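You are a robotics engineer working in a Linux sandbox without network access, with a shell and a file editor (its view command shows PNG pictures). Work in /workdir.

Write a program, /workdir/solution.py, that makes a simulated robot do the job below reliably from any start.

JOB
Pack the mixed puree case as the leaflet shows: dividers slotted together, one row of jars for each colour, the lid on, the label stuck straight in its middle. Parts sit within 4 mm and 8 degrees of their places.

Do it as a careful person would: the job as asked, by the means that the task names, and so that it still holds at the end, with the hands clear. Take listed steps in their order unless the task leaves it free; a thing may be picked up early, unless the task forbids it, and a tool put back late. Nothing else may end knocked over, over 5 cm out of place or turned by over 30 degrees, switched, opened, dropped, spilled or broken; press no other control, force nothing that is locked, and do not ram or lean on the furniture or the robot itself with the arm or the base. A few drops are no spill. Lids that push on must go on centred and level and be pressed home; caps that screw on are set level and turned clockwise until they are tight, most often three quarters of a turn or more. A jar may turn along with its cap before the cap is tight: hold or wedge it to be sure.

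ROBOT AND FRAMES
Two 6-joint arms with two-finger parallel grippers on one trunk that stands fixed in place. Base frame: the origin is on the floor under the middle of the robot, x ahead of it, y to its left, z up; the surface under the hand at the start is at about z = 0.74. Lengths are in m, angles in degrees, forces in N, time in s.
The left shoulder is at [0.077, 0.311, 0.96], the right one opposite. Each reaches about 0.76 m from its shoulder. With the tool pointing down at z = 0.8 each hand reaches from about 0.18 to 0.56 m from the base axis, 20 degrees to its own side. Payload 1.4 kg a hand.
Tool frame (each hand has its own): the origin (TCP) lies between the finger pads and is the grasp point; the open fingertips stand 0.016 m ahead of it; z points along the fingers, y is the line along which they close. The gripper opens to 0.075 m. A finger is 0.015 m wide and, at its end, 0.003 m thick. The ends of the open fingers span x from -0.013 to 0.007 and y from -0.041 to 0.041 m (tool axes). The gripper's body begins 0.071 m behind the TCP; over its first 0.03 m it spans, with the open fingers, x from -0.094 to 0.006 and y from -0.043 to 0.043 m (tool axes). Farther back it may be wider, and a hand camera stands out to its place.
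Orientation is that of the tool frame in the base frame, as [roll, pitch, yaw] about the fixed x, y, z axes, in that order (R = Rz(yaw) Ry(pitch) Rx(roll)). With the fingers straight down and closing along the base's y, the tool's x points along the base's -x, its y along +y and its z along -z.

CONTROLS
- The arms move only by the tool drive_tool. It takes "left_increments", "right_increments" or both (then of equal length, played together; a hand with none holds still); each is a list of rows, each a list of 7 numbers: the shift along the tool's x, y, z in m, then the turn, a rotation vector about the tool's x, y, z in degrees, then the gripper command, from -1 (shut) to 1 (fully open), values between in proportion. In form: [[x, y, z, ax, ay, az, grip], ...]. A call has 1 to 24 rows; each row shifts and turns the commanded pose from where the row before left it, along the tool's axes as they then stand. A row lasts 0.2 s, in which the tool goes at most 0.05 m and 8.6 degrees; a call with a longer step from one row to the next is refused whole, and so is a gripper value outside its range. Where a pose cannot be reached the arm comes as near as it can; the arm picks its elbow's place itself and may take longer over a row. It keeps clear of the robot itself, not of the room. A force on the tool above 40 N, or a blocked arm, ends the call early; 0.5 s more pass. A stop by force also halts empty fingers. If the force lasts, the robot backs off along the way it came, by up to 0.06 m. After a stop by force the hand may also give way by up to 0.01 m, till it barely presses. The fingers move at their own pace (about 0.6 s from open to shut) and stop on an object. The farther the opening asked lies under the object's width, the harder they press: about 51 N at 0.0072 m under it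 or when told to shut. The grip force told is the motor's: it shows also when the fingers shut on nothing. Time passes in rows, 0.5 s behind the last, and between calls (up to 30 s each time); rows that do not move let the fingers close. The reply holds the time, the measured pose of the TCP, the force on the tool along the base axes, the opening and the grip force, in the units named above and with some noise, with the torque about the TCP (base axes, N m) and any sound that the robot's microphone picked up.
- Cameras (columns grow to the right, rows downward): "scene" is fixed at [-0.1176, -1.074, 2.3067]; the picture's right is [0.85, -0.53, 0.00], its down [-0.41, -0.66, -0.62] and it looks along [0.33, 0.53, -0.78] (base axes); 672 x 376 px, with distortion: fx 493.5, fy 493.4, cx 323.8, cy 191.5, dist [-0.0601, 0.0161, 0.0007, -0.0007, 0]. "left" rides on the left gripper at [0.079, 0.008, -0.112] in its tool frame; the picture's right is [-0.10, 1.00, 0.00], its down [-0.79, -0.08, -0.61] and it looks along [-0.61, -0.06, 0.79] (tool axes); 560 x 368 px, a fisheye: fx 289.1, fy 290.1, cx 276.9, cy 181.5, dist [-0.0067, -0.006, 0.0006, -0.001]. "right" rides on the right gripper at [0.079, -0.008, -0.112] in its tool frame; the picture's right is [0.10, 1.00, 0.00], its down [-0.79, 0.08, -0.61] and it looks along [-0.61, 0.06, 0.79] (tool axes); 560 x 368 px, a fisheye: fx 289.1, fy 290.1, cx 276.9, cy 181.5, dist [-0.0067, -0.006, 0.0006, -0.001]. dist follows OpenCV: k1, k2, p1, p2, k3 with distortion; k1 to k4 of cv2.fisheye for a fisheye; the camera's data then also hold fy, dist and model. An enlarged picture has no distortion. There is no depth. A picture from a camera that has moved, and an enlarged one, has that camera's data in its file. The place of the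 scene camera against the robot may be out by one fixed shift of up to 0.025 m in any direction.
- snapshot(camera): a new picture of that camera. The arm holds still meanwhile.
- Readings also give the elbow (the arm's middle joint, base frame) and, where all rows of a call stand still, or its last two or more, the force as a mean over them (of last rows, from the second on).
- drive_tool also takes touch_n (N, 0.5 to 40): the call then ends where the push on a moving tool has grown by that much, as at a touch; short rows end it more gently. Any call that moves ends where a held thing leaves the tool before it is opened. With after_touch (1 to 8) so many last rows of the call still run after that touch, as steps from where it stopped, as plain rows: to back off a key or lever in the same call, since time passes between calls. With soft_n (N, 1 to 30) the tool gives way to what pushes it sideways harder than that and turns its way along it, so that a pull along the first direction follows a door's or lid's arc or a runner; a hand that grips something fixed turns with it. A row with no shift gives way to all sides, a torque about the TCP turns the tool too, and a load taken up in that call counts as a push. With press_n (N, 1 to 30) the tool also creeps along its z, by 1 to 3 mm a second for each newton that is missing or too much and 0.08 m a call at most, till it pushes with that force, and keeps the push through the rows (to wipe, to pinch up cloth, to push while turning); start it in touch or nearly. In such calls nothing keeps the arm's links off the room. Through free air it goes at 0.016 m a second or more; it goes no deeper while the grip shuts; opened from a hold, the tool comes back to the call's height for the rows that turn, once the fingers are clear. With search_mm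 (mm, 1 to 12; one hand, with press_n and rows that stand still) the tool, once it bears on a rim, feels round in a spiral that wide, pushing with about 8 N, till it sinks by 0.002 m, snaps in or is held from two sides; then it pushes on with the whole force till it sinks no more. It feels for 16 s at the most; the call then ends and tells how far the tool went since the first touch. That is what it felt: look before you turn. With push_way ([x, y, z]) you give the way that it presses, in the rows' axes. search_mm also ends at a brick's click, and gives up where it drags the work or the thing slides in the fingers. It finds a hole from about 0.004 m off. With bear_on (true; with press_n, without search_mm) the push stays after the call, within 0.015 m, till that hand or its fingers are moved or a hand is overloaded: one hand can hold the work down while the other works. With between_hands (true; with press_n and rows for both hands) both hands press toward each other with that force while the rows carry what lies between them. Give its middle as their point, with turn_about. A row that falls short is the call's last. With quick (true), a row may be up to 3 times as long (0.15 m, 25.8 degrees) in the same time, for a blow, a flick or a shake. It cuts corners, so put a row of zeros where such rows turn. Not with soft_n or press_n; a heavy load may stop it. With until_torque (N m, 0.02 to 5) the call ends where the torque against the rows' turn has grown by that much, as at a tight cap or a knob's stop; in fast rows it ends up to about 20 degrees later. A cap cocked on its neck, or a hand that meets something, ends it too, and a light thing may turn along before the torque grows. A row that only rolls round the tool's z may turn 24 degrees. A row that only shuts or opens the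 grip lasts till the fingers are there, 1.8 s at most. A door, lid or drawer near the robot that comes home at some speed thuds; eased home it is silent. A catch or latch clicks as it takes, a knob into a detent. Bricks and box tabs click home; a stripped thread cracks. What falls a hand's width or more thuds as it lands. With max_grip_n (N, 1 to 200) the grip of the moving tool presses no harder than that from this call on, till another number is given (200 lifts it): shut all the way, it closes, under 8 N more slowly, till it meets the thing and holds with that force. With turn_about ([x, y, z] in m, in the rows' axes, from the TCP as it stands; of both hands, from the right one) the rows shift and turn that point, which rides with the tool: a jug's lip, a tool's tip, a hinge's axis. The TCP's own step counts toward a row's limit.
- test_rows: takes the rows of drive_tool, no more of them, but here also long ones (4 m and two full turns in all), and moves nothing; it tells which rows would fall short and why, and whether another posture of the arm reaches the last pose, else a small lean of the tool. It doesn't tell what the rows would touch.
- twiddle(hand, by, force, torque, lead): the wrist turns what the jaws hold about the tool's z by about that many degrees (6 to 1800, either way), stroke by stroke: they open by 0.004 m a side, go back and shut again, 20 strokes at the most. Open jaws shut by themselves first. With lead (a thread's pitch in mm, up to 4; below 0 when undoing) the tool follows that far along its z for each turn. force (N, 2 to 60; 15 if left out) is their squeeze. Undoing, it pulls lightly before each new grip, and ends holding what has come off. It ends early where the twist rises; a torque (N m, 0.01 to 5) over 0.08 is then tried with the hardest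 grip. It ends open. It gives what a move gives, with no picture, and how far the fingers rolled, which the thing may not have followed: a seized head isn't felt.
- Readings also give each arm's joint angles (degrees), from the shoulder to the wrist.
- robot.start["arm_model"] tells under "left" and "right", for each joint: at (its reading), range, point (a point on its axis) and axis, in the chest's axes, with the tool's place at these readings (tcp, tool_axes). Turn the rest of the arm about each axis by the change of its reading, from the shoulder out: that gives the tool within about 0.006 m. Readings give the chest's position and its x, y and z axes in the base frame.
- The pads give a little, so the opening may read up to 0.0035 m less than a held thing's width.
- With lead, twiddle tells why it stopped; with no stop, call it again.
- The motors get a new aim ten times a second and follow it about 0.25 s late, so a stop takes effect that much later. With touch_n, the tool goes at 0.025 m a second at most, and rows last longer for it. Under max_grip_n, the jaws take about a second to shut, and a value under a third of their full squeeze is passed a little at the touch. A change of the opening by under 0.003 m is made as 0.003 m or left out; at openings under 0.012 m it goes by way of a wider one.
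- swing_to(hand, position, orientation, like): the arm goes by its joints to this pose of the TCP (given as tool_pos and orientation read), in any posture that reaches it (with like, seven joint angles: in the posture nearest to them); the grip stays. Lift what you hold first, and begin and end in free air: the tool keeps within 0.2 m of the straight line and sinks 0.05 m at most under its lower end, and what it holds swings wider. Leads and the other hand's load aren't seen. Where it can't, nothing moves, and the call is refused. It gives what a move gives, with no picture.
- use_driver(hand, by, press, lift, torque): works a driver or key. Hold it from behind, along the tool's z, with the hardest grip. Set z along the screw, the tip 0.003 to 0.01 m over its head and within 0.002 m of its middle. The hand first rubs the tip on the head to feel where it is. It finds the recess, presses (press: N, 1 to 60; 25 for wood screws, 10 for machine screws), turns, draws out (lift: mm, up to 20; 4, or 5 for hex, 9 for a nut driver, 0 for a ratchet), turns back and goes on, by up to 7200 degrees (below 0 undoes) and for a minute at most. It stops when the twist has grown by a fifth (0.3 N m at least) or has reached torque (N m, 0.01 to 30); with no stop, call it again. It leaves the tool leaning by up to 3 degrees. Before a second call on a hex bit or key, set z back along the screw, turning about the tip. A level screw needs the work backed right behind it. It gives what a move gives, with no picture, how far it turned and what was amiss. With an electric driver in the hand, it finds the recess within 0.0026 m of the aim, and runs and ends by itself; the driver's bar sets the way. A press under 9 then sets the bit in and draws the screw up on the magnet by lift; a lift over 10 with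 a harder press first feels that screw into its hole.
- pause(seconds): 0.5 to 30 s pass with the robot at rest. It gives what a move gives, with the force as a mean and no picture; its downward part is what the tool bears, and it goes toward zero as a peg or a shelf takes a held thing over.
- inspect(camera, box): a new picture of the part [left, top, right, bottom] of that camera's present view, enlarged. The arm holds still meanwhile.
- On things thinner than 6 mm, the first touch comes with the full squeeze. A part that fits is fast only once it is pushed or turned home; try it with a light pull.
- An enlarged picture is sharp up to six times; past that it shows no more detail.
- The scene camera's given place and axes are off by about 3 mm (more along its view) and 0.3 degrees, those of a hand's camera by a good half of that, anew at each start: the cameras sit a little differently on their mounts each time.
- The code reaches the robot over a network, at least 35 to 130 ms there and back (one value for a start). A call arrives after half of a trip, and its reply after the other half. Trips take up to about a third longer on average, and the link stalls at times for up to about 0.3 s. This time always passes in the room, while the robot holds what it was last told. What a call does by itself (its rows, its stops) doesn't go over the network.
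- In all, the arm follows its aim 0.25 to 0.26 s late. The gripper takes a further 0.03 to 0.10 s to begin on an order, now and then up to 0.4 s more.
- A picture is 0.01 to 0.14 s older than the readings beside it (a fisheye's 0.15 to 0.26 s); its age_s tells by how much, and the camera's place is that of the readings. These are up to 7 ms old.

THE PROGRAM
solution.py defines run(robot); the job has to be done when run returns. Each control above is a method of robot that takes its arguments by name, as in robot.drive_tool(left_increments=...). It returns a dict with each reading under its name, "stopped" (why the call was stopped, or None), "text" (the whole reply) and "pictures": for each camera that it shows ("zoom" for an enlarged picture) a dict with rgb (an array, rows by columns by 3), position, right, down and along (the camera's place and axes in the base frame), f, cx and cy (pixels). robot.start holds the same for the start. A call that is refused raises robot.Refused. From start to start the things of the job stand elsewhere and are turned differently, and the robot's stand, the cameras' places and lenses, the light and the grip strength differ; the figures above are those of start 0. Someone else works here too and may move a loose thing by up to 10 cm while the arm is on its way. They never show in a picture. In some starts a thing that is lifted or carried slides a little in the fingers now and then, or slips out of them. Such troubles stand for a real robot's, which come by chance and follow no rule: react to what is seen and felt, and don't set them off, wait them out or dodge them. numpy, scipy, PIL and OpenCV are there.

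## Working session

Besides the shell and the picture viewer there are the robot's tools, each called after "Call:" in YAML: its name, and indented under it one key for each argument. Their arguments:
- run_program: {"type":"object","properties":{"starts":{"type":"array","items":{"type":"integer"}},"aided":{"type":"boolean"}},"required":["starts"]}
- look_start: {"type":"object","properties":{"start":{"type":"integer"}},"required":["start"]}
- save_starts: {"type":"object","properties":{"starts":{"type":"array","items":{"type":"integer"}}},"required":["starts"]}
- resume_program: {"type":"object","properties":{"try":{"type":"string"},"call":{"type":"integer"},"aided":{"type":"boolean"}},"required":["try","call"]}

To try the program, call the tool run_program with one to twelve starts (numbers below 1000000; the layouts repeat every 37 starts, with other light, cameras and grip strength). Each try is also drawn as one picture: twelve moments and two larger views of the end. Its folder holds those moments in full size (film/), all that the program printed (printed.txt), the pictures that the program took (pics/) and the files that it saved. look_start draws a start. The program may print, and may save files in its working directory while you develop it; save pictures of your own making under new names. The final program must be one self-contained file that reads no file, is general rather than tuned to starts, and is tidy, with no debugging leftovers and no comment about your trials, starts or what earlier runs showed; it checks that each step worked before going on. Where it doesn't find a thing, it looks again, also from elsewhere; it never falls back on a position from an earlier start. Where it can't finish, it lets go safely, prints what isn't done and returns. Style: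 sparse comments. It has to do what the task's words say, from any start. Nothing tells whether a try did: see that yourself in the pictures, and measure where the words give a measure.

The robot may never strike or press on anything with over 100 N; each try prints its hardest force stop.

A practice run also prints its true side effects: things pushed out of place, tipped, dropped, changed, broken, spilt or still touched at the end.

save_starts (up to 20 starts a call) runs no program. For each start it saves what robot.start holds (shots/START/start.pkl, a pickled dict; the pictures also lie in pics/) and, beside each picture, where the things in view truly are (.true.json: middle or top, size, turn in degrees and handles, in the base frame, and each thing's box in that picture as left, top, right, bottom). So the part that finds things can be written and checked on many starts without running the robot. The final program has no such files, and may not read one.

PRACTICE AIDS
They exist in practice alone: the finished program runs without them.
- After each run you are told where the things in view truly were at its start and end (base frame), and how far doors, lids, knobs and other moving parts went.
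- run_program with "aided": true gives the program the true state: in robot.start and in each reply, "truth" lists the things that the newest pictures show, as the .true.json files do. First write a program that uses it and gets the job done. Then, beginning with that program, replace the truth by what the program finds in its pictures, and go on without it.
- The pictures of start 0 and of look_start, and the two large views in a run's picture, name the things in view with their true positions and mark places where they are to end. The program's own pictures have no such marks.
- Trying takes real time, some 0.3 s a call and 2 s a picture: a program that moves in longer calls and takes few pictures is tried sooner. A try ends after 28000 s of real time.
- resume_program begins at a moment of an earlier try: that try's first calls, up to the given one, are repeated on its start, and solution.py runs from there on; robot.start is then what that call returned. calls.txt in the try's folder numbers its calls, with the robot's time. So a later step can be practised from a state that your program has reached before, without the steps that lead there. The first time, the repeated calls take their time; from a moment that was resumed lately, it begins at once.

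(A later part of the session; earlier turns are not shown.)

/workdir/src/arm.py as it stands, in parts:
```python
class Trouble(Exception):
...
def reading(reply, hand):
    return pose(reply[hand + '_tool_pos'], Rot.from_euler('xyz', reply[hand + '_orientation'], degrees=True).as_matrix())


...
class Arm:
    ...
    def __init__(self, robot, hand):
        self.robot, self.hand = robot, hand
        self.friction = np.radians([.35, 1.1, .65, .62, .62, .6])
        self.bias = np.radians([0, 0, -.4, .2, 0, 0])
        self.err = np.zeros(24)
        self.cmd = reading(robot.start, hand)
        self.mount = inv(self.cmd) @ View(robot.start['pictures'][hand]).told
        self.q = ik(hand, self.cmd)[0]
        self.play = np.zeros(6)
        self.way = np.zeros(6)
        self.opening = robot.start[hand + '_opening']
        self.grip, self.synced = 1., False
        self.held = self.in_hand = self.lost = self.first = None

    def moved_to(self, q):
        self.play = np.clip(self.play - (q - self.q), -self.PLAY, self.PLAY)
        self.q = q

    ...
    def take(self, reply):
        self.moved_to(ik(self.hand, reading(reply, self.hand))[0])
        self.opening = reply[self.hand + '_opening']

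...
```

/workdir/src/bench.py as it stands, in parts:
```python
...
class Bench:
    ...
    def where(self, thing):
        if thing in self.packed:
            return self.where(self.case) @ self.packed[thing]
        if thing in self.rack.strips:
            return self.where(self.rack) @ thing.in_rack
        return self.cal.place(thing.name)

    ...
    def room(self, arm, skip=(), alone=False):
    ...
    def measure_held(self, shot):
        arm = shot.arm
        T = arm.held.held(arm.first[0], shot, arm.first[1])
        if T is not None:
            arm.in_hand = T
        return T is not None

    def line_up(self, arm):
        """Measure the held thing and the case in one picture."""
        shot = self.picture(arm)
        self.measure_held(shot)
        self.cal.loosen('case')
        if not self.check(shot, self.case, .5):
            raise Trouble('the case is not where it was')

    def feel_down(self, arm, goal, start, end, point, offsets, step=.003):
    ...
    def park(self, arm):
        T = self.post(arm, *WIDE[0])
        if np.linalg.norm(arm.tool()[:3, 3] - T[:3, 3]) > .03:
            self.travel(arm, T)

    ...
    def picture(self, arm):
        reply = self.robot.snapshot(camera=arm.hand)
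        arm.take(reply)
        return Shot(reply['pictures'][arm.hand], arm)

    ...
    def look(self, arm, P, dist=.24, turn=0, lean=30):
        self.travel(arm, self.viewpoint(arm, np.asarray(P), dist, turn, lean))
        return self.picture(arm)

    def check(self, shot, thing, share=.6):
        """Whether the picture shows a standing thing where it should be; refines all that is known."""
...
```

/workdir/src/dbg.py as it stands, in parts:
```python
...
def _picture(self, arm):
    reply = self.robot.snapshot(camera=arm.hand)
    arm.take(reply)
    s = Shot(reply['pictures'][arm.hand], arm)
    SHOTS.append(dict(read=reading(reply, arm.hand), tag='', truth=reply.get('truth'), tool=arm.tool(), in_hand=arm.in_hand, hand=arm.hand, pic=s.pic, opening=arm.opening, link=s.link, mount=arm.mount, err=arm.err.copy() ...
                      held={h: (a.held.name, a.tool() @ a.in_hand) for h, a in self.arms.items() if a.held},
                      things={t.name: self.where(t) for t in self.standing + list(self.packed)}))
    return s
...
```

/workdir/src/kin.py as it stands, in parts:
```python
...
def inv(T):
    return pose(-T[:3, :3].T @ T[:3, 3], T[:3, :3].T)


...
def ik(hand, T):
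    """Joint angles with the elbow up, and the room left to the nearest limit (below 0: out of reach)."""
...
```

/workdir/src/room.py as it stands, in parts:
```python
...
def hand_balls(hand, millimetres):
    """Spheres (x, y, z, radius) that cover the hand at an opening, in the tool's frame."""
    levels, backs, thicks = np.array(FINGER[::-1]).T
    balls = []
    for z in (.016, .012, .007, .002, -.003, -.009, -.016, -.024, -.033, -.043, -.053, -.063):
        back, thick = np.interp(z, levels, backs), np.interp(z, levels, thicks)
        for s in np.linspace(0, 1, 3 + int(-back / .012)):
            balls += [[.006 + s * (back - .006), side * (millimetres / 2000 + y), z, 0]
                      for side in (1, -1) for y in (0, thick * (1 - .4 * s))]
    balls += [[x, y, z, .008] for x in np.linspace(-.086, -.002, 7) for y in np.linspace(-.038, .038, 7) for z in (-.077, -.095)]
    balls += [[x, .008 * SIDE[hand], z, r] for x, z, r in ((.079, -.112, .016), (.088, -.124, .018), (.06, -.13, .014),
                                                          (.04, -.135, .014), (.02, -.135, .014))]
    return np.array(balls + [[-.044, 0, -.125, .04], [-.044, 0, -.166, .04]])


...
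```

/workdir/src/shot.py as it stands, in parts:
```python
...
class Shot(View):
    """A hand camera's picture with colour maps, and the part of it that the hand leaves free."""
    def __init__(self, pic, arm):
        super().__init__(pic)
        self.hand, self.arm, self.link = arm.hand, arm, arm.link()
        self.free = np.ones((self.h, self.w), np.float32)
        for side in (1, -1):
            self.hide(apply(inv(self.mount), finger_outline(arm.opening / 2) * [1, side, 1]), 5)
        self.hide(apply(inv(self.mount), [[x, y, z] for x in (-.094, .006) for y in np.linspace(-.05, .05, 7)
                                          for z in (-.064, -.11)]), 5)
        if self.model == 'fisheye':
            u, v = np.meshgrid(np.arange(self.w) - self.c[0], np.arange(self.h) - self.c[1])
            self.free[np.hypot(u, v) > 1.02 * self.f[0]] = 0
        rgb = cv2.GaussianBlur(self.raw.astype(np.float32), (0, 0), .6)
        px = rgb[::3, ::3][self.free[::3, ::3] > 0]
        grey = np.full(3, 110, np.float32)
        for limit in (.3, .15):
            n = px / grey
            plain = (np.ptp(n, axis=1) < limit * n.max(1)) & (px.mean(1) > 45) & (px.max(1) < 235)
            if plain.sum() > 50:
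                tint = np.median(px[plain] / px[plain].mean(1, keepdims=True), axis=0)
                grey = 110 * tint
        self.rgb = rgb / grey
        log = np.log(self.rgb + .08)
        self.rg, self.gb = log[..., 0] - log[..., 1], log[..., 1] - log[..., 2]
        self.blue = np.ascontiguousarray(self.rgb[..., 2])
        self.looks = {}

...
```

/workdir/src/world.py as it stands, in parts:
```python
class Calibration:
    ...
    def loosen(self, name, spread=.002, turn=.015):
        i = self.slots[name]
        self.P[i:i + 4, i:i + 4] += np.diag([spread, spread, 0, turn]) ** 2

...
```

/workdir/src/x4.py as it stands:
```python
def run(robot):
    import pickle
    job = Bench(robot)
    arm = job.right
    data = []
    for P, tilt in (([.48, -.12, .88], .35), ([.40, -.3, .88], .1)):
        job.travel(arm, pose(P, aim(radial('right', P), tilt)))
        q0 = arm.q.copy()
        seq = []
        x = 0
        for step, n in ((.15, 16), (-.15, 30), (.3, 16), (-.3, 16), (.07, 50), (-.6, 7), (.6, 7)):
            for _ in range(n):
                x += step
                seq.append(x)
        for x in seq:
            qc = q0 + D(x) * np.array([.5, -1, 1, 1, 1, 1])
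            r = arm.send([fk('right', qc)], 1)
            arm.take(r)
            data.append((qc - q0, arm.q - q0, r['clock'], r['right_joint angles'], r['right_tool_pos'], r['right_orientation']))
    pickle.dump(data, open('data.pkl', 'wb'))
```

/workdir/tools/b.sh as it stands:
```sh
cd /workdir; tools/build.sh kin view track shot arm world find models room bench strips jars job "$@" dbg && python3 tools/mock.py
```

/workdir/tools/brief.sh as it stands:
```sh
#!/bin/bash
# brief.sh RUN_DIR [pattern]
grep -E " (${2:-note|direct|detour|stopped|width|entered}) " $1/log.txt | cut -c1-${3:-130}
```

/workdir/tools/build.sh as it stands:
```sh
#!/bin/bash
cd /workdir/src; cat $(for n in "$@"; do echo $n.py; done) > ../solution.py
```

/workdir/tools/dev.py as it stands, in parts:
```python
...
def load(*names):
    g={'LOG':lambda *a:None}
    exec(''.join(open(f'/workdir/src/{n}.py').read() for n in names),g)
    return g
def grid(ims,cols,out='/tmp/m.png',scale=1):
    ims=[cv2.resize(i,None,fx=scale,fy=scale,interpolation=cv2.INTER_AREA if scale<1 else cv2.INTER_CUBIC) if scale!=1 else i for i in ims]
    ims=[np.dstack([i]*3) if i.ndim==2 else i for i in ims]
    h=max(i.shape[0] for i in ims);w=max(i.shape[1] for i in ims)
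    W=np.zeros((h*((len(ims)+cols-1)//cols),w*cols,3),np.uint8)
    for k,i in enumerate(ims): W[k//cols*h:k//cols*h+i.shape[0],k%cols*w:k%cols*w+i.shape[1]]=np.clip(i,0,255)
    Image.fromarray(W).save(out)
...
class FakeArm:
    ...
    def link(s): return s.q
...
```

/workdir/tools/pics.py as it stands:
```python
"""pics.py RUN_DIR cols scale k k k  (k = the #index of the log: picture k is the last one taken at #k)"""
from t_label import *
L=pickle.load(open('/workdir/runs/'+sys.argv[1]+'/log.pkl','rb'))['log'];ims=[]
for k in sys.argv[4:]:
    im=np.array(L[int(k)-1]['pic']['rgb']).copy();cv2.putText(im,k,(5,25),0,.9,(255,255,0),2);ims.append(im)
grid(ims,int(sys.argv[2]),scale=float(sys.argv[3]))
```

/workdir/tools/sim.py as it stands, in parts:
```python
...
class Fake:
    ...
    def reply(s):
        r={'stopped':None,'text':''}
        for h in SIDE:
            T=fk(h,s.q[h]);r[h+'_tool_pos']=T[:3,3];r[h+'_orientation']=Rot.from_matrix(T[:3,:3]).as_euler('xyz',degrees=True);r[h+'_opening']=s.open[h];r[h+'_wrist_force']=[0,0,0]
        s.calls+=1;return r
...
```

```bash
cd /workdir && python3 - <<'E'
import re
p='src/bench.py';s=open(p).read()
s=s.replace("""        reply = self.robot.snapshot(camera=arm.hand)
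        arm.take(reply)
        return Shot(reply['pictures'][arm.hand], arm)""","""        return Shot(self.robot.snapshot(camera=arm.hand)['pictures'][arm.hand], arm)""")
open(p,'w').write(s)
p='src/dbg.py';s=open(p).read()
s=s.replace("    arm.take(reply)\n    s = Shot","    q0 = arm.q.copy()\n    s = Shot").replace("read=reading(reply, arm.hand), ","q0=q0, q=arm.q.copy(), ")
open(p,'w').write(s)
p='src/shot.py';s=open(p).read()
s=s.replace("""        self.hand, self.arm, self.link = arm.hand, arm, arm.link()
""","""        arm.moved_to(ik(arm.hand, self.told @ inv(arm.told_mount))[0])
        self.hand, self.arm, self.link = arm.hand, arm, arm.link()
""")
open(p,'w').write(s)
p='src/arm.py';s=open(p).read()
s=s.replace("self.mount = inv(self.cmd) @ View","self.mount = self.told_mount = inv(self.cmd) @ View")
open(p,'w').write(s)
E
cat tools/dev.py tools/stubs.py tools/sim.py tools/mock.py tools/t_label.py | head -220
```

```text
import sys,pickle,json,glob
import numpy as np,cv2
from PIL import Image
np.set_printoptions(precision=3,suppress=True,linewidth=200)
def load(*names):
    g={'LOG':lambda *a:None}
    exec(''.join(open(f'/workdir/src/{n}.py').read() for n in names),g)
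    return g
def grid(ims,cols,out='/tmp/m.png',scale=1):
    ims=[cv2.resize(i,None,fx=scale,fy=scale,interpolation=cv2.INTER_AREA if scale<1 else cv2.INTER_CUBIC) if scale!=1 else i for i in ims]
    ims=[np.dstack([i]*3) if i.ndim==2 else i for i in ims]
    h=max(i.shape[0] for i in ims);w=max(i.shape[1] for i in ims)
    W=np.zeros((h*((len(ims)+cols-1)//cols),w*cols,3),np.uint8)
    for k,i in enumerate(ims): W[k//cols*h:k//cols*h+i.shape[0],k%cols*w:k%cols*w+i.shape[1]]=np.clip(i,0,255)
    Image.fromarray(W).save(out)
def dots(im,uv,col=(255,0,255),s=1):
    for u,v in np.asarray(uv).reshape(-1,2):
        u=int(round((u+.5)*s-.5));v=int(round((v+.5)*s-.5))
        if 0<=u<im.shape[1] and 0<=v<im.shape[0]: im[v:v+2,u:u+2]=col
    return im
class FakeArm:
    def __init__(s,hand,mount): s.hand,s.mount,s.err,s.q,s.play,s.opening=hand,mount,np.zeros(24),np.zeros(6),np.zeros(6),.075
    def link(s): return s.q
def shots(g,path):
    L=pickle.load(open(path,'rb'));arms={};out=[]
    for e in L['log']:
        a=arms.setdefault(e['hand'],FakeArm(e['hand'],e['mount']));a.opening=e['opening'];a.q=e['link']
        s=g['Shot'](e['pic'],a);s.tag=e['tag'];out.append(s)
    return arms,out,L.get('truth')
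Bench.measure_held = lambda self, shot: True
true_mount = lambda shots: shots[0].arm.mount
Jar.shows_cap = lambda *a: True
"""offline kinematic mock: python3 tools/sim.py [-v] starts...  (runs solution.py w/o dbg, perception bypassed)"""
import sys,json,pickle,traceback,time,os
import numpy as np
np.set_printoptions(precision=1,suppress=True,linewidth=200)
src=open('/workdir/solution.py').read().split('\nimport pickle, traceback')[0]
verbose='-v' in sys.argv
g={'LOG':(lambda *a:print('  ',*[('%.4g'%x if isinstance(x,float) else x) for x in a]) if verbose else None)}
exec(compile(src,'solution.py','exec'),g);globals().update({k:v for k,v in g.items() if not k.startswith('__')})
class Refused(Exception): pass
class Fake:
    Refused=Refused
    def __init__(s,start):
        s.start=pickle.load(open(f'/workdir/shots/{start}/start.pkl','rb'))
        s.cmd={h:reading(s.start,h) for h in SIDE};s.q={h:ik(h,s.cmd[h])[0] for h in SIDE};s.open={h:.075 for h in SIDE};s.calls=0;s.rows=0;s.pics=0;s.worst=[]
    def reply(s):
        r={'stopped':None,'text':''}
        for h in SIDE:
            T=fk(h,s.q[h]);r[h+'_tool_pos']=T[:3,3];r[h+'_orientation']=Rot.from_matrix(T[:3,:3]).as_euler('xyz',degrees=True);r[h+'_opening']=s.open[h];r[h+'_wrist_force']=[0,0,0]
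        s.calls+=1;return r
    def drive_tool(s,left_increments=None,right_increments=None,**o):
        for h,rows in (('left',left_increments),('right',right_increments)):
            if not rows: continue
            assert 1<=len(rows)<=24
            arm=s.job.arms[h]
            for r in rows:
                assert np.linalg.norm(r[:3])<=.05 and np.linalg.norm(r[3:6])<=8.6 and -1<=r[6]<=1,r
                s.cmd[h]=nudge(s.cmd[h],np.r_[r[:3],np.radians(r[3:6])]);qc=ik(h,s.cmd[h])[0];qc=qc-arm.sag(qc)
                f=np.radians([[.35,1.1,.2,.9,.65,.6],[.35,1.1,1.1,.4,.65,.6]])
                s.q[h]=np.clip(s.q[h],qc-f[0],qc+f[1]);s.rows+=1
                want=(r[6]+1)/2*.075
                s.open[h]=max(want,s.width(h) if want<.001 else 0)
        return s.reply()
    def width(s,h):
        arm=s.job.arms[h]
        if arm.held: t=arm.held
        else:
            P=apply(fk(h,s.q[h]),[0,0,.012]);things=s.job.standing+s.job.rack.strips+list(s.job.packed)
            def dist(t):
                p=apply(inv(s.job.where(t)),P);return min(np.linalg.norm(np.maximum(abs(p-c)-hh,0)) for c,hh in t.solids)
            t=min(things,key=dist)
            if dist(t)>.006: return 0.
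        return {Strip:.0023,Jar:.042,Lid:.026,Label:.0001,Case:.007,Rack:.01}[type(t)]
    def swing_to(s,hand,position,orientation):
        s.cmd[hand]=pose(position,Rot.from_euler('xyz',orientation,degrees=True).as_matrix());return s.reply()
    def pause(s,seconds): return s.reply()
class Pic:
    def __init__(s,arm): s.arm,s.hand=arm,arm.hand;s.C=arm.tool()@arm.mount
    def camera(s): return s.C
def layout(start):
    real=f'/workdir/layouts/{start%37}.pkl'
    if os.path.exists(real): return pickle.load(open(real,'rb'))
    t=json.load(open(f'/workdir/shots/{start}/pics/000_scene.true.json'));t=t if isinstance(t,list) else t['things']
    P=lambda k,z=.74:pose([*k['centre'][:2],z],rz(np.radians(k['yaw'])));rng=np.random.default_rng(start)
    L={'case':P(t[0]),'rack':P(t[3])};c,r=L['case'][:3,3],L['rack'][:3,3]
    L['lid']=pose([r[0]+.225,min(r[1]-.06,c[1]-.3),.7965],rz(np.radians(rng.uniform(80,100))))
    jars=[np.array(k['centre'][:2]) for k in t[6:]]
    for _ in range(999):
        p=np.array([c[0]+rng.uniform(.13,.22),c[1]+rng.uniform(.34,.45)])
        if all(np.linalg.norm(p+[.02,0]-j)>.11 for j in jars): break
    L['label']=pose([*p,.815],rz(np.radians(rng.uniform(-100,-80))))
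    while len(jars)<12:
        p=c[:2]+rng.uniform([-.17,-.2],[.15,.5])
        if all(np.linalg.norm(p-j)>.09 for j in jars) and all((abs(apply(inv(L[k]),[*p,0])[:2])>m).any() for k,m in (('case',[.165,.133]),('rack',[.16,.12]),('lid',[.17,.14]),('label',[.1,.13]))): jars.append(p)
    for i,k in enumerate(rng.permutation(12)): L[f'{list(Jar.HUES)[i//4]} jar {i%4+1}']=pose([*jars[k],.74])
    return L
def simulate(start):
    robot=Fake(start);L=layout(start)
    init=Bench.__init__
    def new(self,r): init(self,r);r.job=self
    def picture(self,arm): robot.pics+=1;return Pic(arm)
    def spot(self,thing,shots,**o):
        if thing not in self.standing: self.stand(thing,L[thing.name])
        return True
    def count(self,shots,*a,**o):
        for j in self.jars:
            if j not in self.standing and j not in self.packed: self.stand(j,L[j.name])
        return True
    Bench.__init__,Bench.picture,Bench.check,Bench.spot,Bench.count_jars=new,picture,lambda *a,**k:True,spot,count
    if os.path.exists('/workdir/tools/stubs.py'): exec(open('/workdir/tools/stubs.py').read(),g)
    t=time.time();log=[];old=g['LOG'];g['LOG']=lambda *a:(log.append(a),old(*a))
    try: g['run'](robot);out='ok'
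    except Exception as e: out=traceback.format_exc()[-900:] if verbose or not isinstance(e,Trouble) else repr(e)+' '+'>'.join(f.name for f in traceback.extract_tb(e.__traceback__)[2:])
    Bench.__init__=init;g['LOG']=old
    drops=[round(a[5][2]*1e3) for a in log if a[0]=='direct']
    print(start,np.round(L['case'][:2,3]*1e3),round(np.degrees(yaw_of(L['case']))),out,'| calls',robot.calls,'pics',robot.pics,'detours',sum(a[0]=='detour' for a in log),'drops',drops,*[a[1:] for a in log if a[0]=='note'],'%.0fs'%(time.time()-t),flush=True)
if __name__=='__main__':
    for s in [int(a) for a in sys.argv[1:] if a!='-v']: simulate(s)
"replay-free smoke test: a robot that follows perfectly and shows the nearest logged picture is not needed; only syntax"
import sys;exec(open('/workdir/solution.py').read());print('ok')
from dev import *
g=load('kin','view','track','shot','arm','world','find','models','room');globals().update(g)
def logged(path):
    L=pickle.load(open(path,'rb'));out=[]
    for e in L['log']:
        a=FakeArm(e['hand'],e['mount']);a.opening=e['opening'];a.q=e['link'];a.err=e['err']
        s=Shot(e['pic'],a);s.e=e;out.append(s)
    return out
def top(s,c,z,half=.08,res=.0004):
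    x,y=np.meshgrid(np.arange(half,-half,-res),np.arange(half,-half,-res),indexing='ij')
    P=np.stack([x+c[0],y+c[1],0*x+z],-1);v,seen=s.at(s.raw.astype(np.float32),P);return v*(.3+.7*seen[...,None])
if __name__=='__main__':
    ims=[]
    import re
    for st in (3,0,13):
        S=logged(f'/workdir/runs/015_start{st}/log.pkl')
        c=[float(v) for v in re.search(r'label \S+ \((\S+) (\S+)',open(f'/workdir/runs/015_start{st}/log.txt').read()).groups()]
        print(st,len(S),c)
        ims+=[top(s,c,.815,.08,.0006) for s in S[-4:]]
    grid(ims,4)
```

```bash
cd /workdir && sed -i 's/    def link(s): return s.q/    def link(s): return s.q\n    def moved_to(s,q): pass\n    told_mount=np.eye(4)/' tools/dev.py && tools/b.sh x3 && python3 tools/sim.py 0 2>&1 | tail -3
```

```text
ok
0 [484. -66.] -89 ok | calls 592 pics 109 detours 0 drops [0, 0, 0, 0, 0, 0, 0, 0, 0, 0, 6, 9] 29s
```

Call:
run_program:
  starts: [0]
  aided: true

```text
start 0: the program ran to its end; ended at 866 s after 511 calls; force stops 0; side effects: purple jar is still touched; picture: runs/031_start0/film.png
truly, at the start (base frame, m): puree case middle [0.484, -0.066, 0.777], turned -89.0 degrees; long divider strip middle [0.332, -0.307, 0.772], turned -94.0 degrees; long divider strip middle [0.362, -0.308, 0.772], turned -94.0 degrees; short divider strip middle [0.391, -0.31, 0.773], turned -94.0 degrees; short divider strip middle [0.421, -0.312, 0.773], turned -94.0 degrees; short divider strip middle [0.451, -0.314, 0.773], turned -94.0 degrees; puree jar middle [0.385, 0.372, 0.774], turned 77.0 degrees; puree jar middle [0.639, 0.192, 0.774], turned -55.0 degrees; puree jar middle [0.348, 0.119, 0.774], turned -125.0 degrees; puree jar middle [0.454, 0.104, 0.774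], turned -73.0 degrees; puree jar middle [0.472, 0.402, 0.774], turned -42.0 degrees; puree jar middle [0.552, 0.262, 0.774], turned 167.0 degrees; puree jar middle [0.44, 0.272, 0.774], turned 44.0 degrees; puree jar middle [0.544, 0.172, 0.774], turned -94.0 degrees; puree jar middle [0.581, 0.363, 0.774], turned 158.0 degrees; puree jar middle [0.357, 0.259, 0.774], turned 7.0 degrees
truly, at the end (base frame, m): puree case middle [0.485, -0.067, 0.777], turned -87.0 degrees; long divider strip middle [0.513, -0.065, 0.77], turned 93.0 degrees; long divider strip middle [0.457, -0.069, 0.77], turned 93.0 degrees; short divider strip middle [0.488, -0.124, 0.769], turned 5.0 degrees; short divider strip middle [0.485, -0.067, 0.769], turned 4.0 degrees; short divider strip middle [0.482, -0.01, 0.769], turned 4.0 degrees; puree jar middle [0.385, 0.372, 0.774], turned 77.0 degrees; puree jar middle [0.639, 0.192, 0.774], turned -55.0 degrees; puree jar middle [0.348, 0.119, 0.774], turned -125.0 degrees; puree jar middle [0.454, 0.104, 0.774], turned -73.0 degrees; puree jar middle [0.472, 0.402, 0.774], turned -42.0 degrees; puree jar middle [0.552, 0.262, 0.774], turned 167.0 degrees; puree jar middle [0.44, 0.272, 0.774], turned 44.0 degrees; puree jar middle [0.544, 0.172, 0.774], turned -94.0 degrees; puree jar middle [0.548, -0.15, 0.778], turned 110.0 degrees; puree jar middle [0.542, -0.036, 0.778], turned -20.0 degrees
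<run_path>.Trouble: there is nowhere to put the purple jar 4
```

```bash
cd /workdir && tools/brief.sh runs/031_start0 'note|direct|detour|stopped|width|slide|cap|on|mount' 150; tail -12 runs/031_start0/log.txt | cut -c1-150
```

```text
#6 mount left n94/94 odd0.6 d[1.3 0.6 0.7] [ 0.  0. -0.]
#6 mount right n94/94 odd1.1 d[-0.4 -0.1 -3.2] [-0.  0.  0.]
#29 note caught long strip 2 0.06606 0
#48 direct purple jar 2 right 24 (0.613 0.522 0) (1.09 0.412 0) [-28.5 -57. ]
#50 on cap [ 0.2  0.2 -0.6]
#50 width 0.0448
#51 note lost purple jar 2 stopped in row 8 (right hand): the held thing left the tool; the commanded pose is now the measured one
#51 stopped right the purple jar 2 slipped out
#51 note trouble the purple jar 2 slipped out
#63 direct purple jar 1 right 24 (0.634 0.503 0) (1.09 0.415 0) [-28.5 -57. ]
#65 on cap [-0.1  0.4 -1.8]
#65 width 0.0448
#67 slide [-0.3  1.8 -0.7] 0.8662 0.8724
#68 cap purple jar 1 n29/40 odd0.7 d[-0.5 -0.7  0.8] [-0. -0.  0.] 1 1
#68 direct purple jar 2 left 32 (0.599 -0.136 0) (1.14 -0.608 0) [ 28.5 -57. ]
#70 on cap [ 0.4 -0.8  1.5]
#70 width 0.0448
#72 slide [ 0.3 -0.6 -0.5] 0.9453 0.9471
#73 cap purple jar 2 n30/40 odd0.8 d[-0.5 -0.6  1.1] [-0. -0. -0.] 1 1
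#73 direct purple jar 3 left 48 (1.32 0.122 0) (1.99 -0.748 0) [-85.5 -57. ]
#75 on cap [ 0.4  0.8 -1. ]
#75 width 0.044
#77 slide [ 2.4 -0.9  0.2] -0.1158 0.7172
#77 note trouble the case is not where it was
#79 slide [ 3.1 -1.6 -2.2] -0.1137 0.6888
#80 cap purple jar 3 n30/40 odd0.6 d[ 0.1 -0.2  0.9] [-0.  0.  0.] 1 1
#80 direct purple jar 4 right 48 (1.56 0.256 0) (2.32 0.762 0) [ 85.5 -57. ]
#82 on cap [-1.4  0.5 -0.5]
#82 width 0.0438
#84 slide [0. 0. 0.] 0.007716 0.04356
#84 note trouble the case is not where it was
#86 slide [-2.3  0.6 -0.2] -0.02184 0.03478
#86 note trouble the case is not where it was
#88 slide [-1.9  0.1 -0.2] -0.01558 0.05809
#88 note trouble the case is not where it was
#89 note trouble there is nowhere to put the purple jar 4
#90 note trouble there is nowhere to put the purple jar 4
#91 note trouble there is nowhere to put the purple jar 4
    self.insist(self.pack_jar, lambda: len(self.packed), 17)
    ~~~~~~~~~~~^^^^^^^^^^^^^^^^^^^^^^^^^^^^^^^^^^^^^^^^^^^^^
  File "solution.py", line 1579, in insist
    step()
    ~~~~^^
  File "solution.py", line 1522, in pack_jar
    return self.unload_jar(arm)
           ~~~~~~~~~~~~~~~^^^^^
  File "solution.py", line 1516, in unload_jar
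    raise Trouble(f'there is nowhere to put the {jar.name}')
<run_path>.Trouble: there is nowhere to put the purple jar 4
```

```bash
cd /workdir/tools && python3 pics.py 031_start0 3 0.7 50 51 52 66 67 76 77 83 84; sed -n '/^#48/,/^#52/p' ../runs/031_start0/log.txt | cut -c1-140; grep -n "" ../runs/031_start0/calls.txt | head -3
```

```text
#48 check right case n93/93 odd0.8 d[0.2 0.4 0.5] [-0.  -0.   0.2]
#48 direct purple jar 2 right 24 (0.613 0.522 0) (1.09 0.412 0) [-28.5 -57. ]
#49 check right purple jar 2 n62/89 odd0.9 d[-2.5 -0.3  0.2] [ 0.  -0.   0.1]
#50 check right purple jar 2 n56/78 odd0.5 d[ 0.4 -1.2  0.1] [ 0.  -0.  -0.2]
#50 on cap [ 0.2  0.2 -0.6]
#50 width 0.0448
#51 note lost purple jar 2 stopped in row 8 (right hand): the held thing left the tool; the commanded pose is now the measured one
#51 stopped right the purple jar 2 slipped out
#51 note trouble the purple jar 2 slipped out
#52 check right case n107/107 odd1.5 d[-0.4  0.9 -1.2] [0.1 0.1 0. ]
1:1 0.8 s swing_to
2:2 4.9 s drive_tool
3:3 5.1 s snapshot
```

View /tmp/m.png

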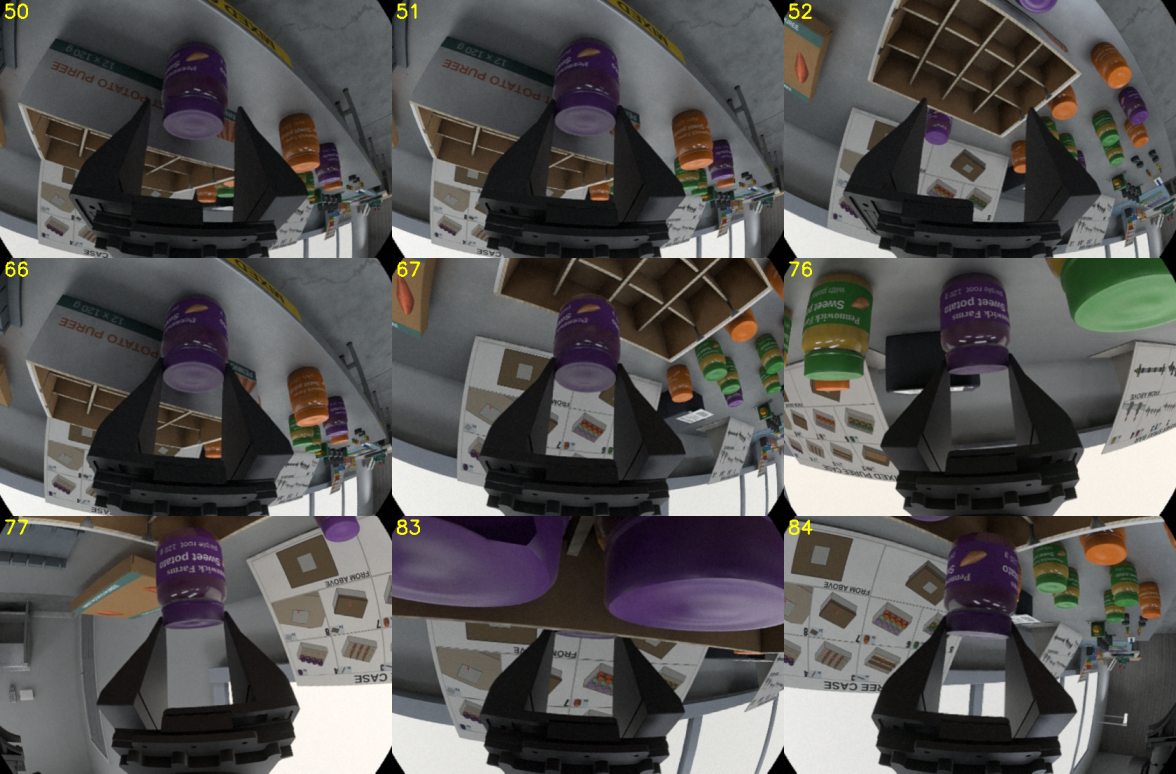

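```bash
cd /workdir && python3 - <<'E'
p='src/bench.py';s=open(p).read()
s=s.replace('''        """Measure the held thing and the case in one picture."""
        shot = self.picture(arm)
        self.measure_held(shot)
        self.cal.loosen('case')
        if not self.check(shot, self.case, .5):
            raise Trouble('the case is not where it was')
''','''        """Measure the held thing and the case in one picture; else the other hand looks for the case."""
        shot, other = self.picture(arm), self.other(arm)
        self.measure_held(shot)
        spread = self.cal.P.copy()
        self.cal.loosen('case')
        if not self.check(shot, self.case, .5):
            self.cal.P = spread
            seen = self.check(self.look(other, self.where(self.case)[:3, 3] + [0, 0, .06], .3, 0, 40), self.case, .45)
            self.park(other)
            if not seen:
                raise Trouble('the case is not where it was')
''')
open(p,'w').write(s)
p='src/room.py';s=open(p).read()
s=s.replace("((.079, -.112, .016), (.088, -.124, .018), (.06, -.13, .014),","((.079, -.112, .02), (.088, -.124, .022), (.06, -.13, .018),")
s=s.replace("(.04, -.135, .014), (.02, -.135, .014))","(.04, -.135, .018), (.02, -.135, .018))")
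open(p,'w').write(s)
E
tools/b.sh x3; cat tools/simall.sh; (python3 tools/sim.py 0 2 4 & python3 tools/sim.py 16 5 6; wait) 2>&1 | cut -c1-250
```

```text
ok
cd /workdir; export OMP_NUM_THREADS=1 OPENBLAS_NUM_THREADS=1
python3 tools/sim.py 0 1 2 3 4 5 6 7 8 9 > /tmp/s1.txt 2>&1 &
python3 tools/sim.py 10 11 12 13 14 15 16 17 18 19 > /tmp/s2.txt 2>&1; wait; cat /tmp/s1.txt /tmp/s2.txt | cut -c1-${1:-230}
16 [ 499. -128.] -86 ok | calls 587 pics 109 detours 0 drops [0, 0, 0, 9, 0, 0, 0, 0, 0, 0, 15, 9] 29s
0 [484. -66.] -89 ok | calls 593 pics 109 detours 0 drops [0, 0, 0, 0, 0, 0, 0, 0, 0, 0, 6, 9] 31s
5 [499. -73.] -89 ok | calls 588 pics 109 detours 0 drops [0, 0, 0, 3, 0, 0, 0, 0, 0, 0, 6, 3] 29s
2 [474. -23.] -94 ok | calls 588 pics 109 detours 0 drops [0, 0, 0, 0, 0, 0, 0, 0, 0, 0, 6, 12] 32s
6 [447. -78.] -84 ok | calls 588 pics 109 detours 0 drops [0, 0, 12, 0, 0, 0, 0, 0, 0, 0, 6, 9] 34s
4 [414. -52.] 97 ok | calls 592 pics 109 detours 0 drops [0, 0, 6, 0, 0, 0, 0, 0, 0, 0, 0, 3] 36s
```

Call:
run_program:
  starts: [0,2,16,5]
  aided: true

```text
start 0: the program ran to its end; ended at 1649 s after 998 calls; force stops 0; side effects: none; picture: runs/032_start0/film.png
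truly, at the start (base frame, m): puree case middle [0.484, -0.066, 0.777], turned -89.0 degrees; long divider strip middle [0.332, -0.307, 0.772], turned -94.0 degrees; long divider strip middle [0.362, -0.308, 0.772], turned -94.0 degrees; short divider strip middle [0.391, -0.31, 0.773], turned -94.0 degrees; short divider strip middle [0.421, -0.312, 0.773], turned -94.0 degrees; short divider strip middle [0.451, -0.314, 0.773], turned -94.0 degrees; puree jar middle [0.385, 0.372, 0.774], turned 77.0 degrees; puree jar middle [0.639, 0.192, 0.774], turned -55.0 degrees; puree jar middle [0.348, 0.119, 0.774], turned -125.0 degrees; puree jar middle [0.454, 0.104, 0.774], turned -73.0 degrees; puree jar middle [0.472, 0.402, 0.774], turned -42.0 degrees; puree jar middle [0.552, 0.262, 0.774], turned 167.0 degrees; puree jar middle [0.44, 0.272, 0.774], turned 44.0 degrees; puree jar middle [0.544, 0.172, 0.774], turned -94.0 degrees; puree jar middle [0.581, 0.363, 0.774], turned 158.0 degrees; puree jar middle [0.357, 0.259, 0.774], turned 7.0 degrees
truly, at the end (base frame, m): puree case middle [0.483, -0.067, 0.777], turned -89.0 degrees; long divider strip middle [0.512, -0.066, 0.77], turned 91.0 degrees; long divider strip middle [0.455, -0.067, 0.77], turned 91.0 degrees; short divider strip middle [0.485, -0.124, 0.769], turned 0.0 degrees; short divider strip middle [0.483, -0.066, 0.769], turned 1.0 degrees; short divider strip middle [0.483, -0.01, 0.769], turned 1.0 degrees; puree jar middle [0.427, -0.038, 0.778], turned 52.0 degrees; puree jar middle [0.428, -0.151, 0.778], turned -86.0 degrees; puree jar middle [0.424, 0.017, 0.778], turned -140.0 degrees; puree jar middle [0.427, -0.097, 0.778], turned -64.0 degrees; puree jar middle [0.484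, -0.038, 0.778], turned -104.0 degrees; puree jar middle [0.486, -0.096, 0.778], turned 128.0 degrees; puree jar middle [0.487, -0.153, 0.778], turned -5.0 degrees; puree jar middle [0.483, 0.018, 0.778], turned -142.0 degrees; puree jar middle [0.538, 0.021, 0.778], turned 101.0 degrees; puree jar middle [0.541, -0.038, 0.778], turned -21.0 degrees
<run_path>.Trouble: a orange jar is not to be seen

start 2: the program ran to its end; ended at 1468 s after 971 calls; force stops 0; side effects: none; picture: runs/032_start2/film.png
truly, at the start (base frame, m): puree case middle [0.474, -0.023, 0.777], turned -94.0 degrees; long divider strip middle [0.353, -0.338, 0.772], turned -102.0 degrees; long divider strip middle [0.382, -0.344, 0.772], turned -102.0 degrees; short divider strip middle [0.411, -0.35, 0.773], turned -102.0 degrees; short divider strip middle [0.441, -0.356, 0.773], turned -102.0 degrees; short divider strip middle [0.47, -0.362, 0.773], turned -102.0 degrees; puree jar middle [0.483, 0.519, 0.774], turned -169.0 degrees; puree jar middle [0.416, 0.231, 0.774], turned -89.0 degrees; puree jar middle [0.543, 0.31, 0.774], turned -117.0 degrees; puree jar middle [0.412, 0.437, 0.774], turned -169.0 degrees; puree jar middle [0.655, 0.216, 0.774], turned -61.0 degrees; puree jar middle [0.504, 0.225, 0.774], turned -111.0 degrees; puree jar middle [0.385, 0.151, 0.774], turned 161.0 degrees; puree jar middle [0.534, 0.404, 0.774], turned -42.0 degrees; puree jar middle [0.669, 0.506, 0.774], turned 80.0 degrees; puree jar middle [0.654, -0.137, 0.774], turned 92.0 degrees
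truly, at the end (base frame, m): puree case middle [0.482, -0.024, 0.777], turned -94.0 degrees; long divider strip middle [0.511, -0.027, 0.77], turned -94.0 degrees; long divider strip middle [0.454, -0.022, 0.77], turned -94.0 degrees; short divider strip middle [0.478, -0.081, 0.769], turned 175.0 degrees; short divider strip middle [0.482, -0.025, 0.769], turned 175.0 degrees; short divider strip middle [0.487, 0.032, 0.769], turned 175.0 degrees; puree jar middle [0.429, 0.009, 0.778], turned 142.0 degrees; puree jar middle [0.419, -0.104, 0.778], turned 105.0 degrees; puree jar middle [0.424, -0.047, 0.778], turned -102.0 degrees; puree jar middle [0.432, 0.067, 0.778], turned -82.0 degrees; puree jar middle [0.49, 0.061, 0.778], turned 89.0 degrees; puree jar middle [0.478, -0.111, 0.778], turned -117.0 degrees; puree jar middle [0.481, -0.054, 0.778], turned -153.0 degrees; puree jar middle [0.484, 0.004, 0.778], turned 131.0 degrees; puree jar middle [0.541, 0.0, 0.778], turned -87.0 degrees; puree jar middle [0.532, -0.113, 0.778], turned 8.0 degrees

start 16: the program ran to its end; ended at 1721 s after 1074 calls; force stops 0; side effects: none; picture: runs/032_start16/film.png
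truly, at the start (base frame, m): puree case middle [0.499, -0.128, 0.777], turned -86.0 degrees; long divider strip middle [0.339, -0.388, 0.772], turned -92.0 degrees; long divider strip middle [0.369, -0.389, 0.772], turned -92.0 degrees; short divider strip middle [0.399, -0.39, 0.773], turned -92.0 degrees; short divider strip middle [0.429, -0.391, 0.773], turned -92.0 degrees; short divider strip middle [0.459, -0.392, 0.773], turned -92.0 degrees; puree jar middle [0.552, 0.279, 0.774], turned -173.0 degrees; puree jar middle [0.65, 0.036, 0.774], turned 43.0 degrees; puree jar middle [0.35, 0.153, 0.774], turned 67.0 degrees; puree jar middle [0.35, -0.061, 0.774], turned 29.0 degrees; puree jar middle [0.452, 0.412, 0.774], turned -61.0 degrees; puree jar middle [0.556, 0.149, 0.774], turned 161.0 degrees; puree jar middle [0.391, 0.254, 0.774], turned 145.0 degrees; puree jar middle [0.659, -0.096, 0.774], turned 154.0 degrees; puree jar middle [0.58, 0.418, 0.774], turned 10.0 degrees; puree jar middle [0.432, 0.1, 0.774], turned -78.0 degrees
truly, at the end (base frame, m): puree case middle [0.503, -0.134, 0.777], turned -84.0 degrees; long divider strip middle [0.531, -0.13, 0.77], turned 96.0 degrees; long divider strip middle [0.474, -0.136, 0.77], turned 96.0 degrees; short divider strip middle [0.508, -0.19, 0.769], turned 7.0 degrees; short divider strip middle [0.502, -0.133, 0.769], turned 6.0 degrees; short divider strip middle [0.497, -0.077, 0.769], turned 7.0 degrees; puree jar middle [0.439, -0.056, 0.778], turned 146.0 degrees; puree jar middle [0.456, -0.225, 0.778], turned 34.0 degrees; puree jar middle [0.449, -0.168, 0.778], turned 28.0 degrees; puree jar middle [0.443, -0.111, 0.778], turned 16.0 degrees; puree jar middle [0.505, -0.159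, 0.778], turned -119.0 degrees; puree jar middle [0.494, -0.048, 0.778], turned 111.0 degrees; puree jar middle [0.499, -0.104, 0.778], turned 111.0 degrees; puree jar middle [0.512, -0.219, 0.778], turned 178.0 degrees; puree jar middle [0.555, -0.099, 0.778], turned -32.0 degrees; puree jar middle [0.562, -0.155, 0.778], turned -107.0 degrees

start 5: the program ran to its end; ended at 1243 s after 856 calls; force stops 0; side effects: none; picture: runs/032_start5/film.png
truly, at the start (base frame, m): puree case middle [0.499, -0.073, 0.777], turned -89.0 degrees; long divider strip middle [0.346, -0.315, 0.772], turned -89.0 degrees; long divider strip middle [0.376, -0.315, 0.772], turned -89.0 degrees; short divider strip middle [0.406, -0.314, 0.773], turned -89.0 degrees; short divider strip middle [0.436, -0.314, 0.773], turned -89.0 degrees; short divider strip middle [0.466, -0.313, 0.773], turned -89.0 degrees; puree jar middle [0.65, 0.142, 0.774], turned -42.0 degrees; puree jar middle [0.367, 0.246, 0.774], turned -92.0 degrees; puree jar middle [0.354, -0.092, 0.774], turned 27.0 degrees; puree jar middle [0.359, 0.156, 0.774], turned -15.0 degrees; puree jar middle [0.465, 0.5, 0.774], turned 74.0 degrees; puree jar middle [0.449, 0.117, 0.774], turned 19.0 degrees; puree jar middle [0.678, -0.012, 0.774], turned -152.0 degrees; puree jar middle [0.378, 0.346, 0.774], turned 104.0 degrees; puree jar middle [0.481, 0.389, 0.774], turned -68.0 degrees; puree jar middle [0.559, 0.339, 0.774], turned -90.0 degrees
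truly, at the end (base frame, m): puree case middle [0.502, -0.072, 0.777], turned -90.0 degrees; long divider strip middle [0.531, -0.073, 0.77], turned 89.0 degrees; long divider strip middle [0.473, -0.073, 0.77], turned 90.0 degrees; short divider strip middle [0.501, -0.129, 0.769], turned 0.0 degrees; short divider strip middle [0.502, -0.073, 0.769], turned -1.0 degrees; short divider strip middle [0.502, -0.015, 0.769], turned -1.0 degrees; puree jar middle [0.445, -0.158, 0.778], turned -66.0 degrees; puree jar middle [0.444, -0.043, 0.778], turned -103.0 degrees; puree jar middle [0.446, 0.013, 0.778], turned 31.0 degrees; puree jar middle [0.445, -0.102, 0.778], turned -54.0 degrees; puree jar middle [0.501, 0.015, 0.778], turned -25.0 degrees; puree jar middle [0.5, -0.157, 0.778], turned 19.0 degrees; puree jar middle [0.5, -0.1, 0.778], turned -147.0 degrees; puree jar middle [0.502, -0.044, 0.778], turned 48.0 degrees; puree jar middle [0.56, -0.102, 0.778], turned -119.0 degrees; puree jar middle [0.559, -0.044, 0.778], turned -129.0 degrees
```

```bash
cd /workdir && for s in 0 2 16 5; do echo == $s; tools/brief.sh runs/032_start$s 'note|detour' 110; tools/brief.sh runs/032_start$s 'direct' | awk '{printf "%s%s ", substr($6,1,1),$7}'; echo;  tools/brief.sh runs/032_start$s 'slide' | sed 's/.*slide//; s/\] .* \(....\).*/]\1/' | tr -d '\n'; echo; done
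```

```text
== 0
#23 note caught long strip 1 0.06721 0
#73 note trouble the green jar 1 is not seen in its cell
#89 note trouble a pose is out of reach
#90 note trouble a pose is out of reach
#91 note trouble a pose is out of reach
#128 note trouble a pose is out of reach
#140 note trouble a orange jar is not to be seen
#152 note trouble a orange jar is not to be seen
#164 note trouble a orange jar is not to be seen
#176 note trouble a orange jar is not to be seen
#188 note trouble a orange jar is not to be seen
r16 l32 l32 l56 l24 l16 l16 l32 l40 l16 l24 r16 l40 
 [0. 0. 0.]0.86 [ 0.5 -1.  -0.9]0.91 [ 0.   0.6 -0.5]0.88 [0. 0. 0.]0.95 [ 0.4 -0.2 -0.7]0.89 [ 3.4  0.5 -2.1]0.75 [ 4.1  1.8 -1.5]0.83 [ 0.4 -0.2 -0.7]0.91 [0. 0. 0.]0.96 [0. 0. 0.]0.94 [0. 0. 0.]0.74 [ 0.2  0.2 -0.7]0.90 [ 0.4  0.6 -1.4]0.85 [ 0.4 -0.4 -1.4]0.91
== 2
#44 note trouble the rack is not where it was
#58 note trouble the rack is not where it was
#101 note caught green jar 3 0.04899 [0. 0.]
#112 note trouble the green jar 2 is not seen in its cell
#138 note trouble the case is not to be seen
#169 note caught orange jar 3 0.04623 [-0.  0.]
l24 l32 r40 l40 l16 l16 l24 l32 l16 l16 l16 l40 
 [0. 0. 0.]0.86 [ 0.2 -0.2 -0.3]0.94 [ 2.5  1.5 -0.9]0.92 [-0.4  0.2  1.4]0.77 [0. 0. 0.]0.96 [ 0.2 -0.2 -0.3]0.94 [-0.6  0.7  1. ]0.79 [-0.2  0.4  0.3]0.81 [ 0.8 -0.8 -1. ]0.81 [ 0.2  0.4 -0.7]0.85 [0. 0. 0.]0.81 [ 0.2  0.2 -1.4]0.77
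== 16
#65 note trouble the purple jar 3 is not where it was
#87 note trouble the green jar 3 is not seen in its cell
#104 note trouble the green jar 2 is not seen in its cell
#120 note caught green jar 1 0.04357 [0. 0.]
#120 note caught green jar 1 0.04357 [0. 0.]
#121 note trouble the green jar 1 is not seen in its cell
#135 note trouble the green jar 4 is not between the fingers
#149 note trouble the green jar 4 is not between the fingers
#163 note trouble the green jar 4 is not between the fingers
#179 note caught green jar 4 0.04915 [-0.  0.]
#179 note caught green jar 4 0.04814 [0. 0.]
r24 l40 r40 l32 l32 l24 l32 l40 l64 l64 l64 l64 r16 r24 l16 l48 
 [0. 0. 0.]0.78 [ 0.2 -0.4 -0.3]0.96 [ 0.2 -0.4 -0.3]0.95 [ 0.3 -0.6 -0.5]0.92 [0. 0. 0.]0.92 [0. 0. 0.]0.98 [0. 0. 0.]0.95 [ 0.  -0.2 -0.3]0.93 [ 0.6  0.2 -1.4]0.88 [ 0.4  0.4 -1.4]0.76 [ 0.6 -0.2 -1.4]0.80 [0. 0. 0.]0.67
== 5
#52 note caught purple jar 3 0.06431 [ 0. -0.]
#75 note trouble the green jar 4 is not where it was
#91 note caught green jar 1 0.04605 [0. 0.]
#96 note caught green jar 3 0.05829 [-0.  0.]
#111 note caught orange jar 3 0.05412 [0. 0.]
#111 note caught orange jar 3 0.04797 [0. 0.]
l32 l40 l32 l56 l24 l24 l24 l40 l56 l16 r24 r16 l40 
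 [ 0.4 -0.3 -1.2]0.86 [ 0.   0.1 -0.2]0.90 [ 0.2 -0.4 -0.3]0.88 [0. 0. 0.]0.91 [ 0.   0.4 -0.3]0.93 [0. 0. 0.]0.91 [ 0.2 -0.4 -0.3]0.94 [ 0.   0.  -0.3]0.95 [0. 0. 0.]0.82 [0. 0. 0.]0.64 [0. 0. 0.]0.82 [-0.2  0.2  1.7]0.79
```

```bash
cd /workdir; grep -h " cap " runs/032_start{0,2,16}/log.txt | grep -v "on cap" | cut -c1-60 | awk '{printf "%s %s %s | ", $1,$6,$7}'; echo; grep -E "^#(8[5-9]|9[0-2]|12[4-9]|13[0-9]|140) " runs/032_start0/log.txt | grep -v "check.*jar" | cut -c1-120; cd tools; python3 - <<'E'
from t_label import *
ims=[]
for r,ks in (('032_start0',(73,89,127,128,129,135)),('032_start2',(44,58,112,138)),('032_start16',(87,135))):
    L=pickle.load(open('/workdir/runs/'+r+'/log.pkl','rb'))['log']
    for k in ks:
        im=np.array(L[k-1]['pic']['rgb']).copy();cv2.putText(im,r[9:]+' #%d'%k,(5,25),0,.9,(255,255,0),2);ims.append(im)
grid(ims,3,scale=.7)
E
```

```text
#53 n28/40 odd0.7 | #58 n30/40 odd0.7 | #63 n25/40 odd0.3 | #68 n27/40 odd0.8 | #73 n19/40 odd0.7 | #99 n23/40 odd0.7 | #104 n24/40 odd1.0 | #109 n23/40 odd1.1 | #114 n22/40 odd0.3 | #119 n24/40 odd0.5 | #124 n22/40 odd0.6 | #81 n30/40 odd0.9 | #86 n26/40 odd1.0 | #92 n25/40 odd0.6 | #97 n25/40 odd0.4 | #102 n20/40 odd0.8 | #107 n24/40 odd0.5 | #112 n19/40 odd0.5 | #155 n21/40 odd0.9 | #160 n23/40 odd0.5 | #165 n20/40 odd0.8 | #170 n22/40 odd0.9 | #53 n25/40 odd0.5 | #58 n23/40 odd0.5 | #64 n23/40 odd0.8 | #82 n22/40 odd0.4 | #87 n18/40 odd0.5 | #104 n18/40 odd0.9 | #121 n19/40 odd0.9 | #180 n29/40 odd1.0 | #185 n20/40 odd0.6 | #190 n20/40 odd0.5 | #195 n22/40 odd0.5 | #200 n25/40 odd0.6 | 
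#85 direct green jar 2 left 16 (0.0604 -0.0724 0) (1.27 -1.11 0) [85.5 -0. ]
#87 on cap [0.1 0.5 0.4]
#87 width 0.0442
#89 slide [ 3.4  0.5 -2.1] -0.362 0.7545
#89 check left case n112/112 odd0.9 d[-1.6  0.6 -0.6] [ 0.1 -0.1 -0.1]
#89 note trouble a pose is out of reach
#90 check right case n109/109 odd0.2 d[0.8 0.3 0. ] [-0.   0.  -0.1]
#90 note trouble a pose is out of reach
#91 check right case n108/108 odd0.1 d[-0.1  0.  -0. ] [ 0.   0.  -0.1]
#91 note trouble a pose is out of reach
#92 check right case n108/108 odd0.7 d[ 1.1 -1.1  0.5] [-0.1 -0.   0.1]
#124 check right case n94/94 odd2.6 d[-1.4  0.7 -1.9] [ 0.2 -0.   0.1]
#124 cap orange jar 2 n22/40 odd0.6 d[0.4 1.1 0.2] [-0. -0.  0.] 1 1
#124 direct orange jar 4 left 40 (0.888 -0.182 0) (3.75 -0.713 0.009) [-85.5  57. ]
#126 on cap [-0.8  0.3 -0.8]
#126 width 0.0444
#128 slide [ 0.4 -0.4 -1.4] 0.8926 0.9116
#128 check left case n59/74 odd1.2 d[-1.2 -2.1  0.8] [-0.1  0.  -0.2]
#128 sink 79.9 [ 0.4  1.2 -1.4]
#128 sink 75.2 [ 0.2  0.6 -0.6]
#128 sink 72.9 [-0.4  0.3 -2.3]
#128 sink 66.4 [-0.5  0.4  0.6]
#128 sink 62.8 [-0.1 -0.2  0.2]
#128 sink 56.8 [-0.3  0.4 -0.8]
#128 sink 52.8 [-0.4  0.4 -0.8]
#128 sink 48.8 [-0.4  0.3 -0.8]
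#128 sink 44.8 [-0.2 -0.  -0.8]
#128 sink 38.3 [ 1.2 -1.2  1.7]
#128 sink 37.4 [ 0.8 -0.7  0.9]
#128 sink 34.6 [ 0.8 -0.6 -0.3]
#128 sink 29.9 [ 1.1 -0.9  0.5]
#128 sink 25.8 [ 0.4 -0.6  0.5]
#128 sink 22.3 [ 0.7 -0.6  0. ]
#128 sink 18.2 [ 0.7 -1.1  0.1]
#128 sink 13.6 [ 0.5 -0.6  0.7]
#128 sink 9.3 [ 0.5 -0.8  1.1]
#128 stopped left a pose is out of reach
#128 note trouble a pose is out of reach
#129 check right case n108/108 odd0.3 d[ 1.1  0.7 -0.1] [0.  0.  0.1]
#135 check left case n108/108 odd0.7 d[ 1.4 -0.6 -0.5] [ 0.  -0.   0.1]
#140 note trouble a orange jar is not to be seen
```

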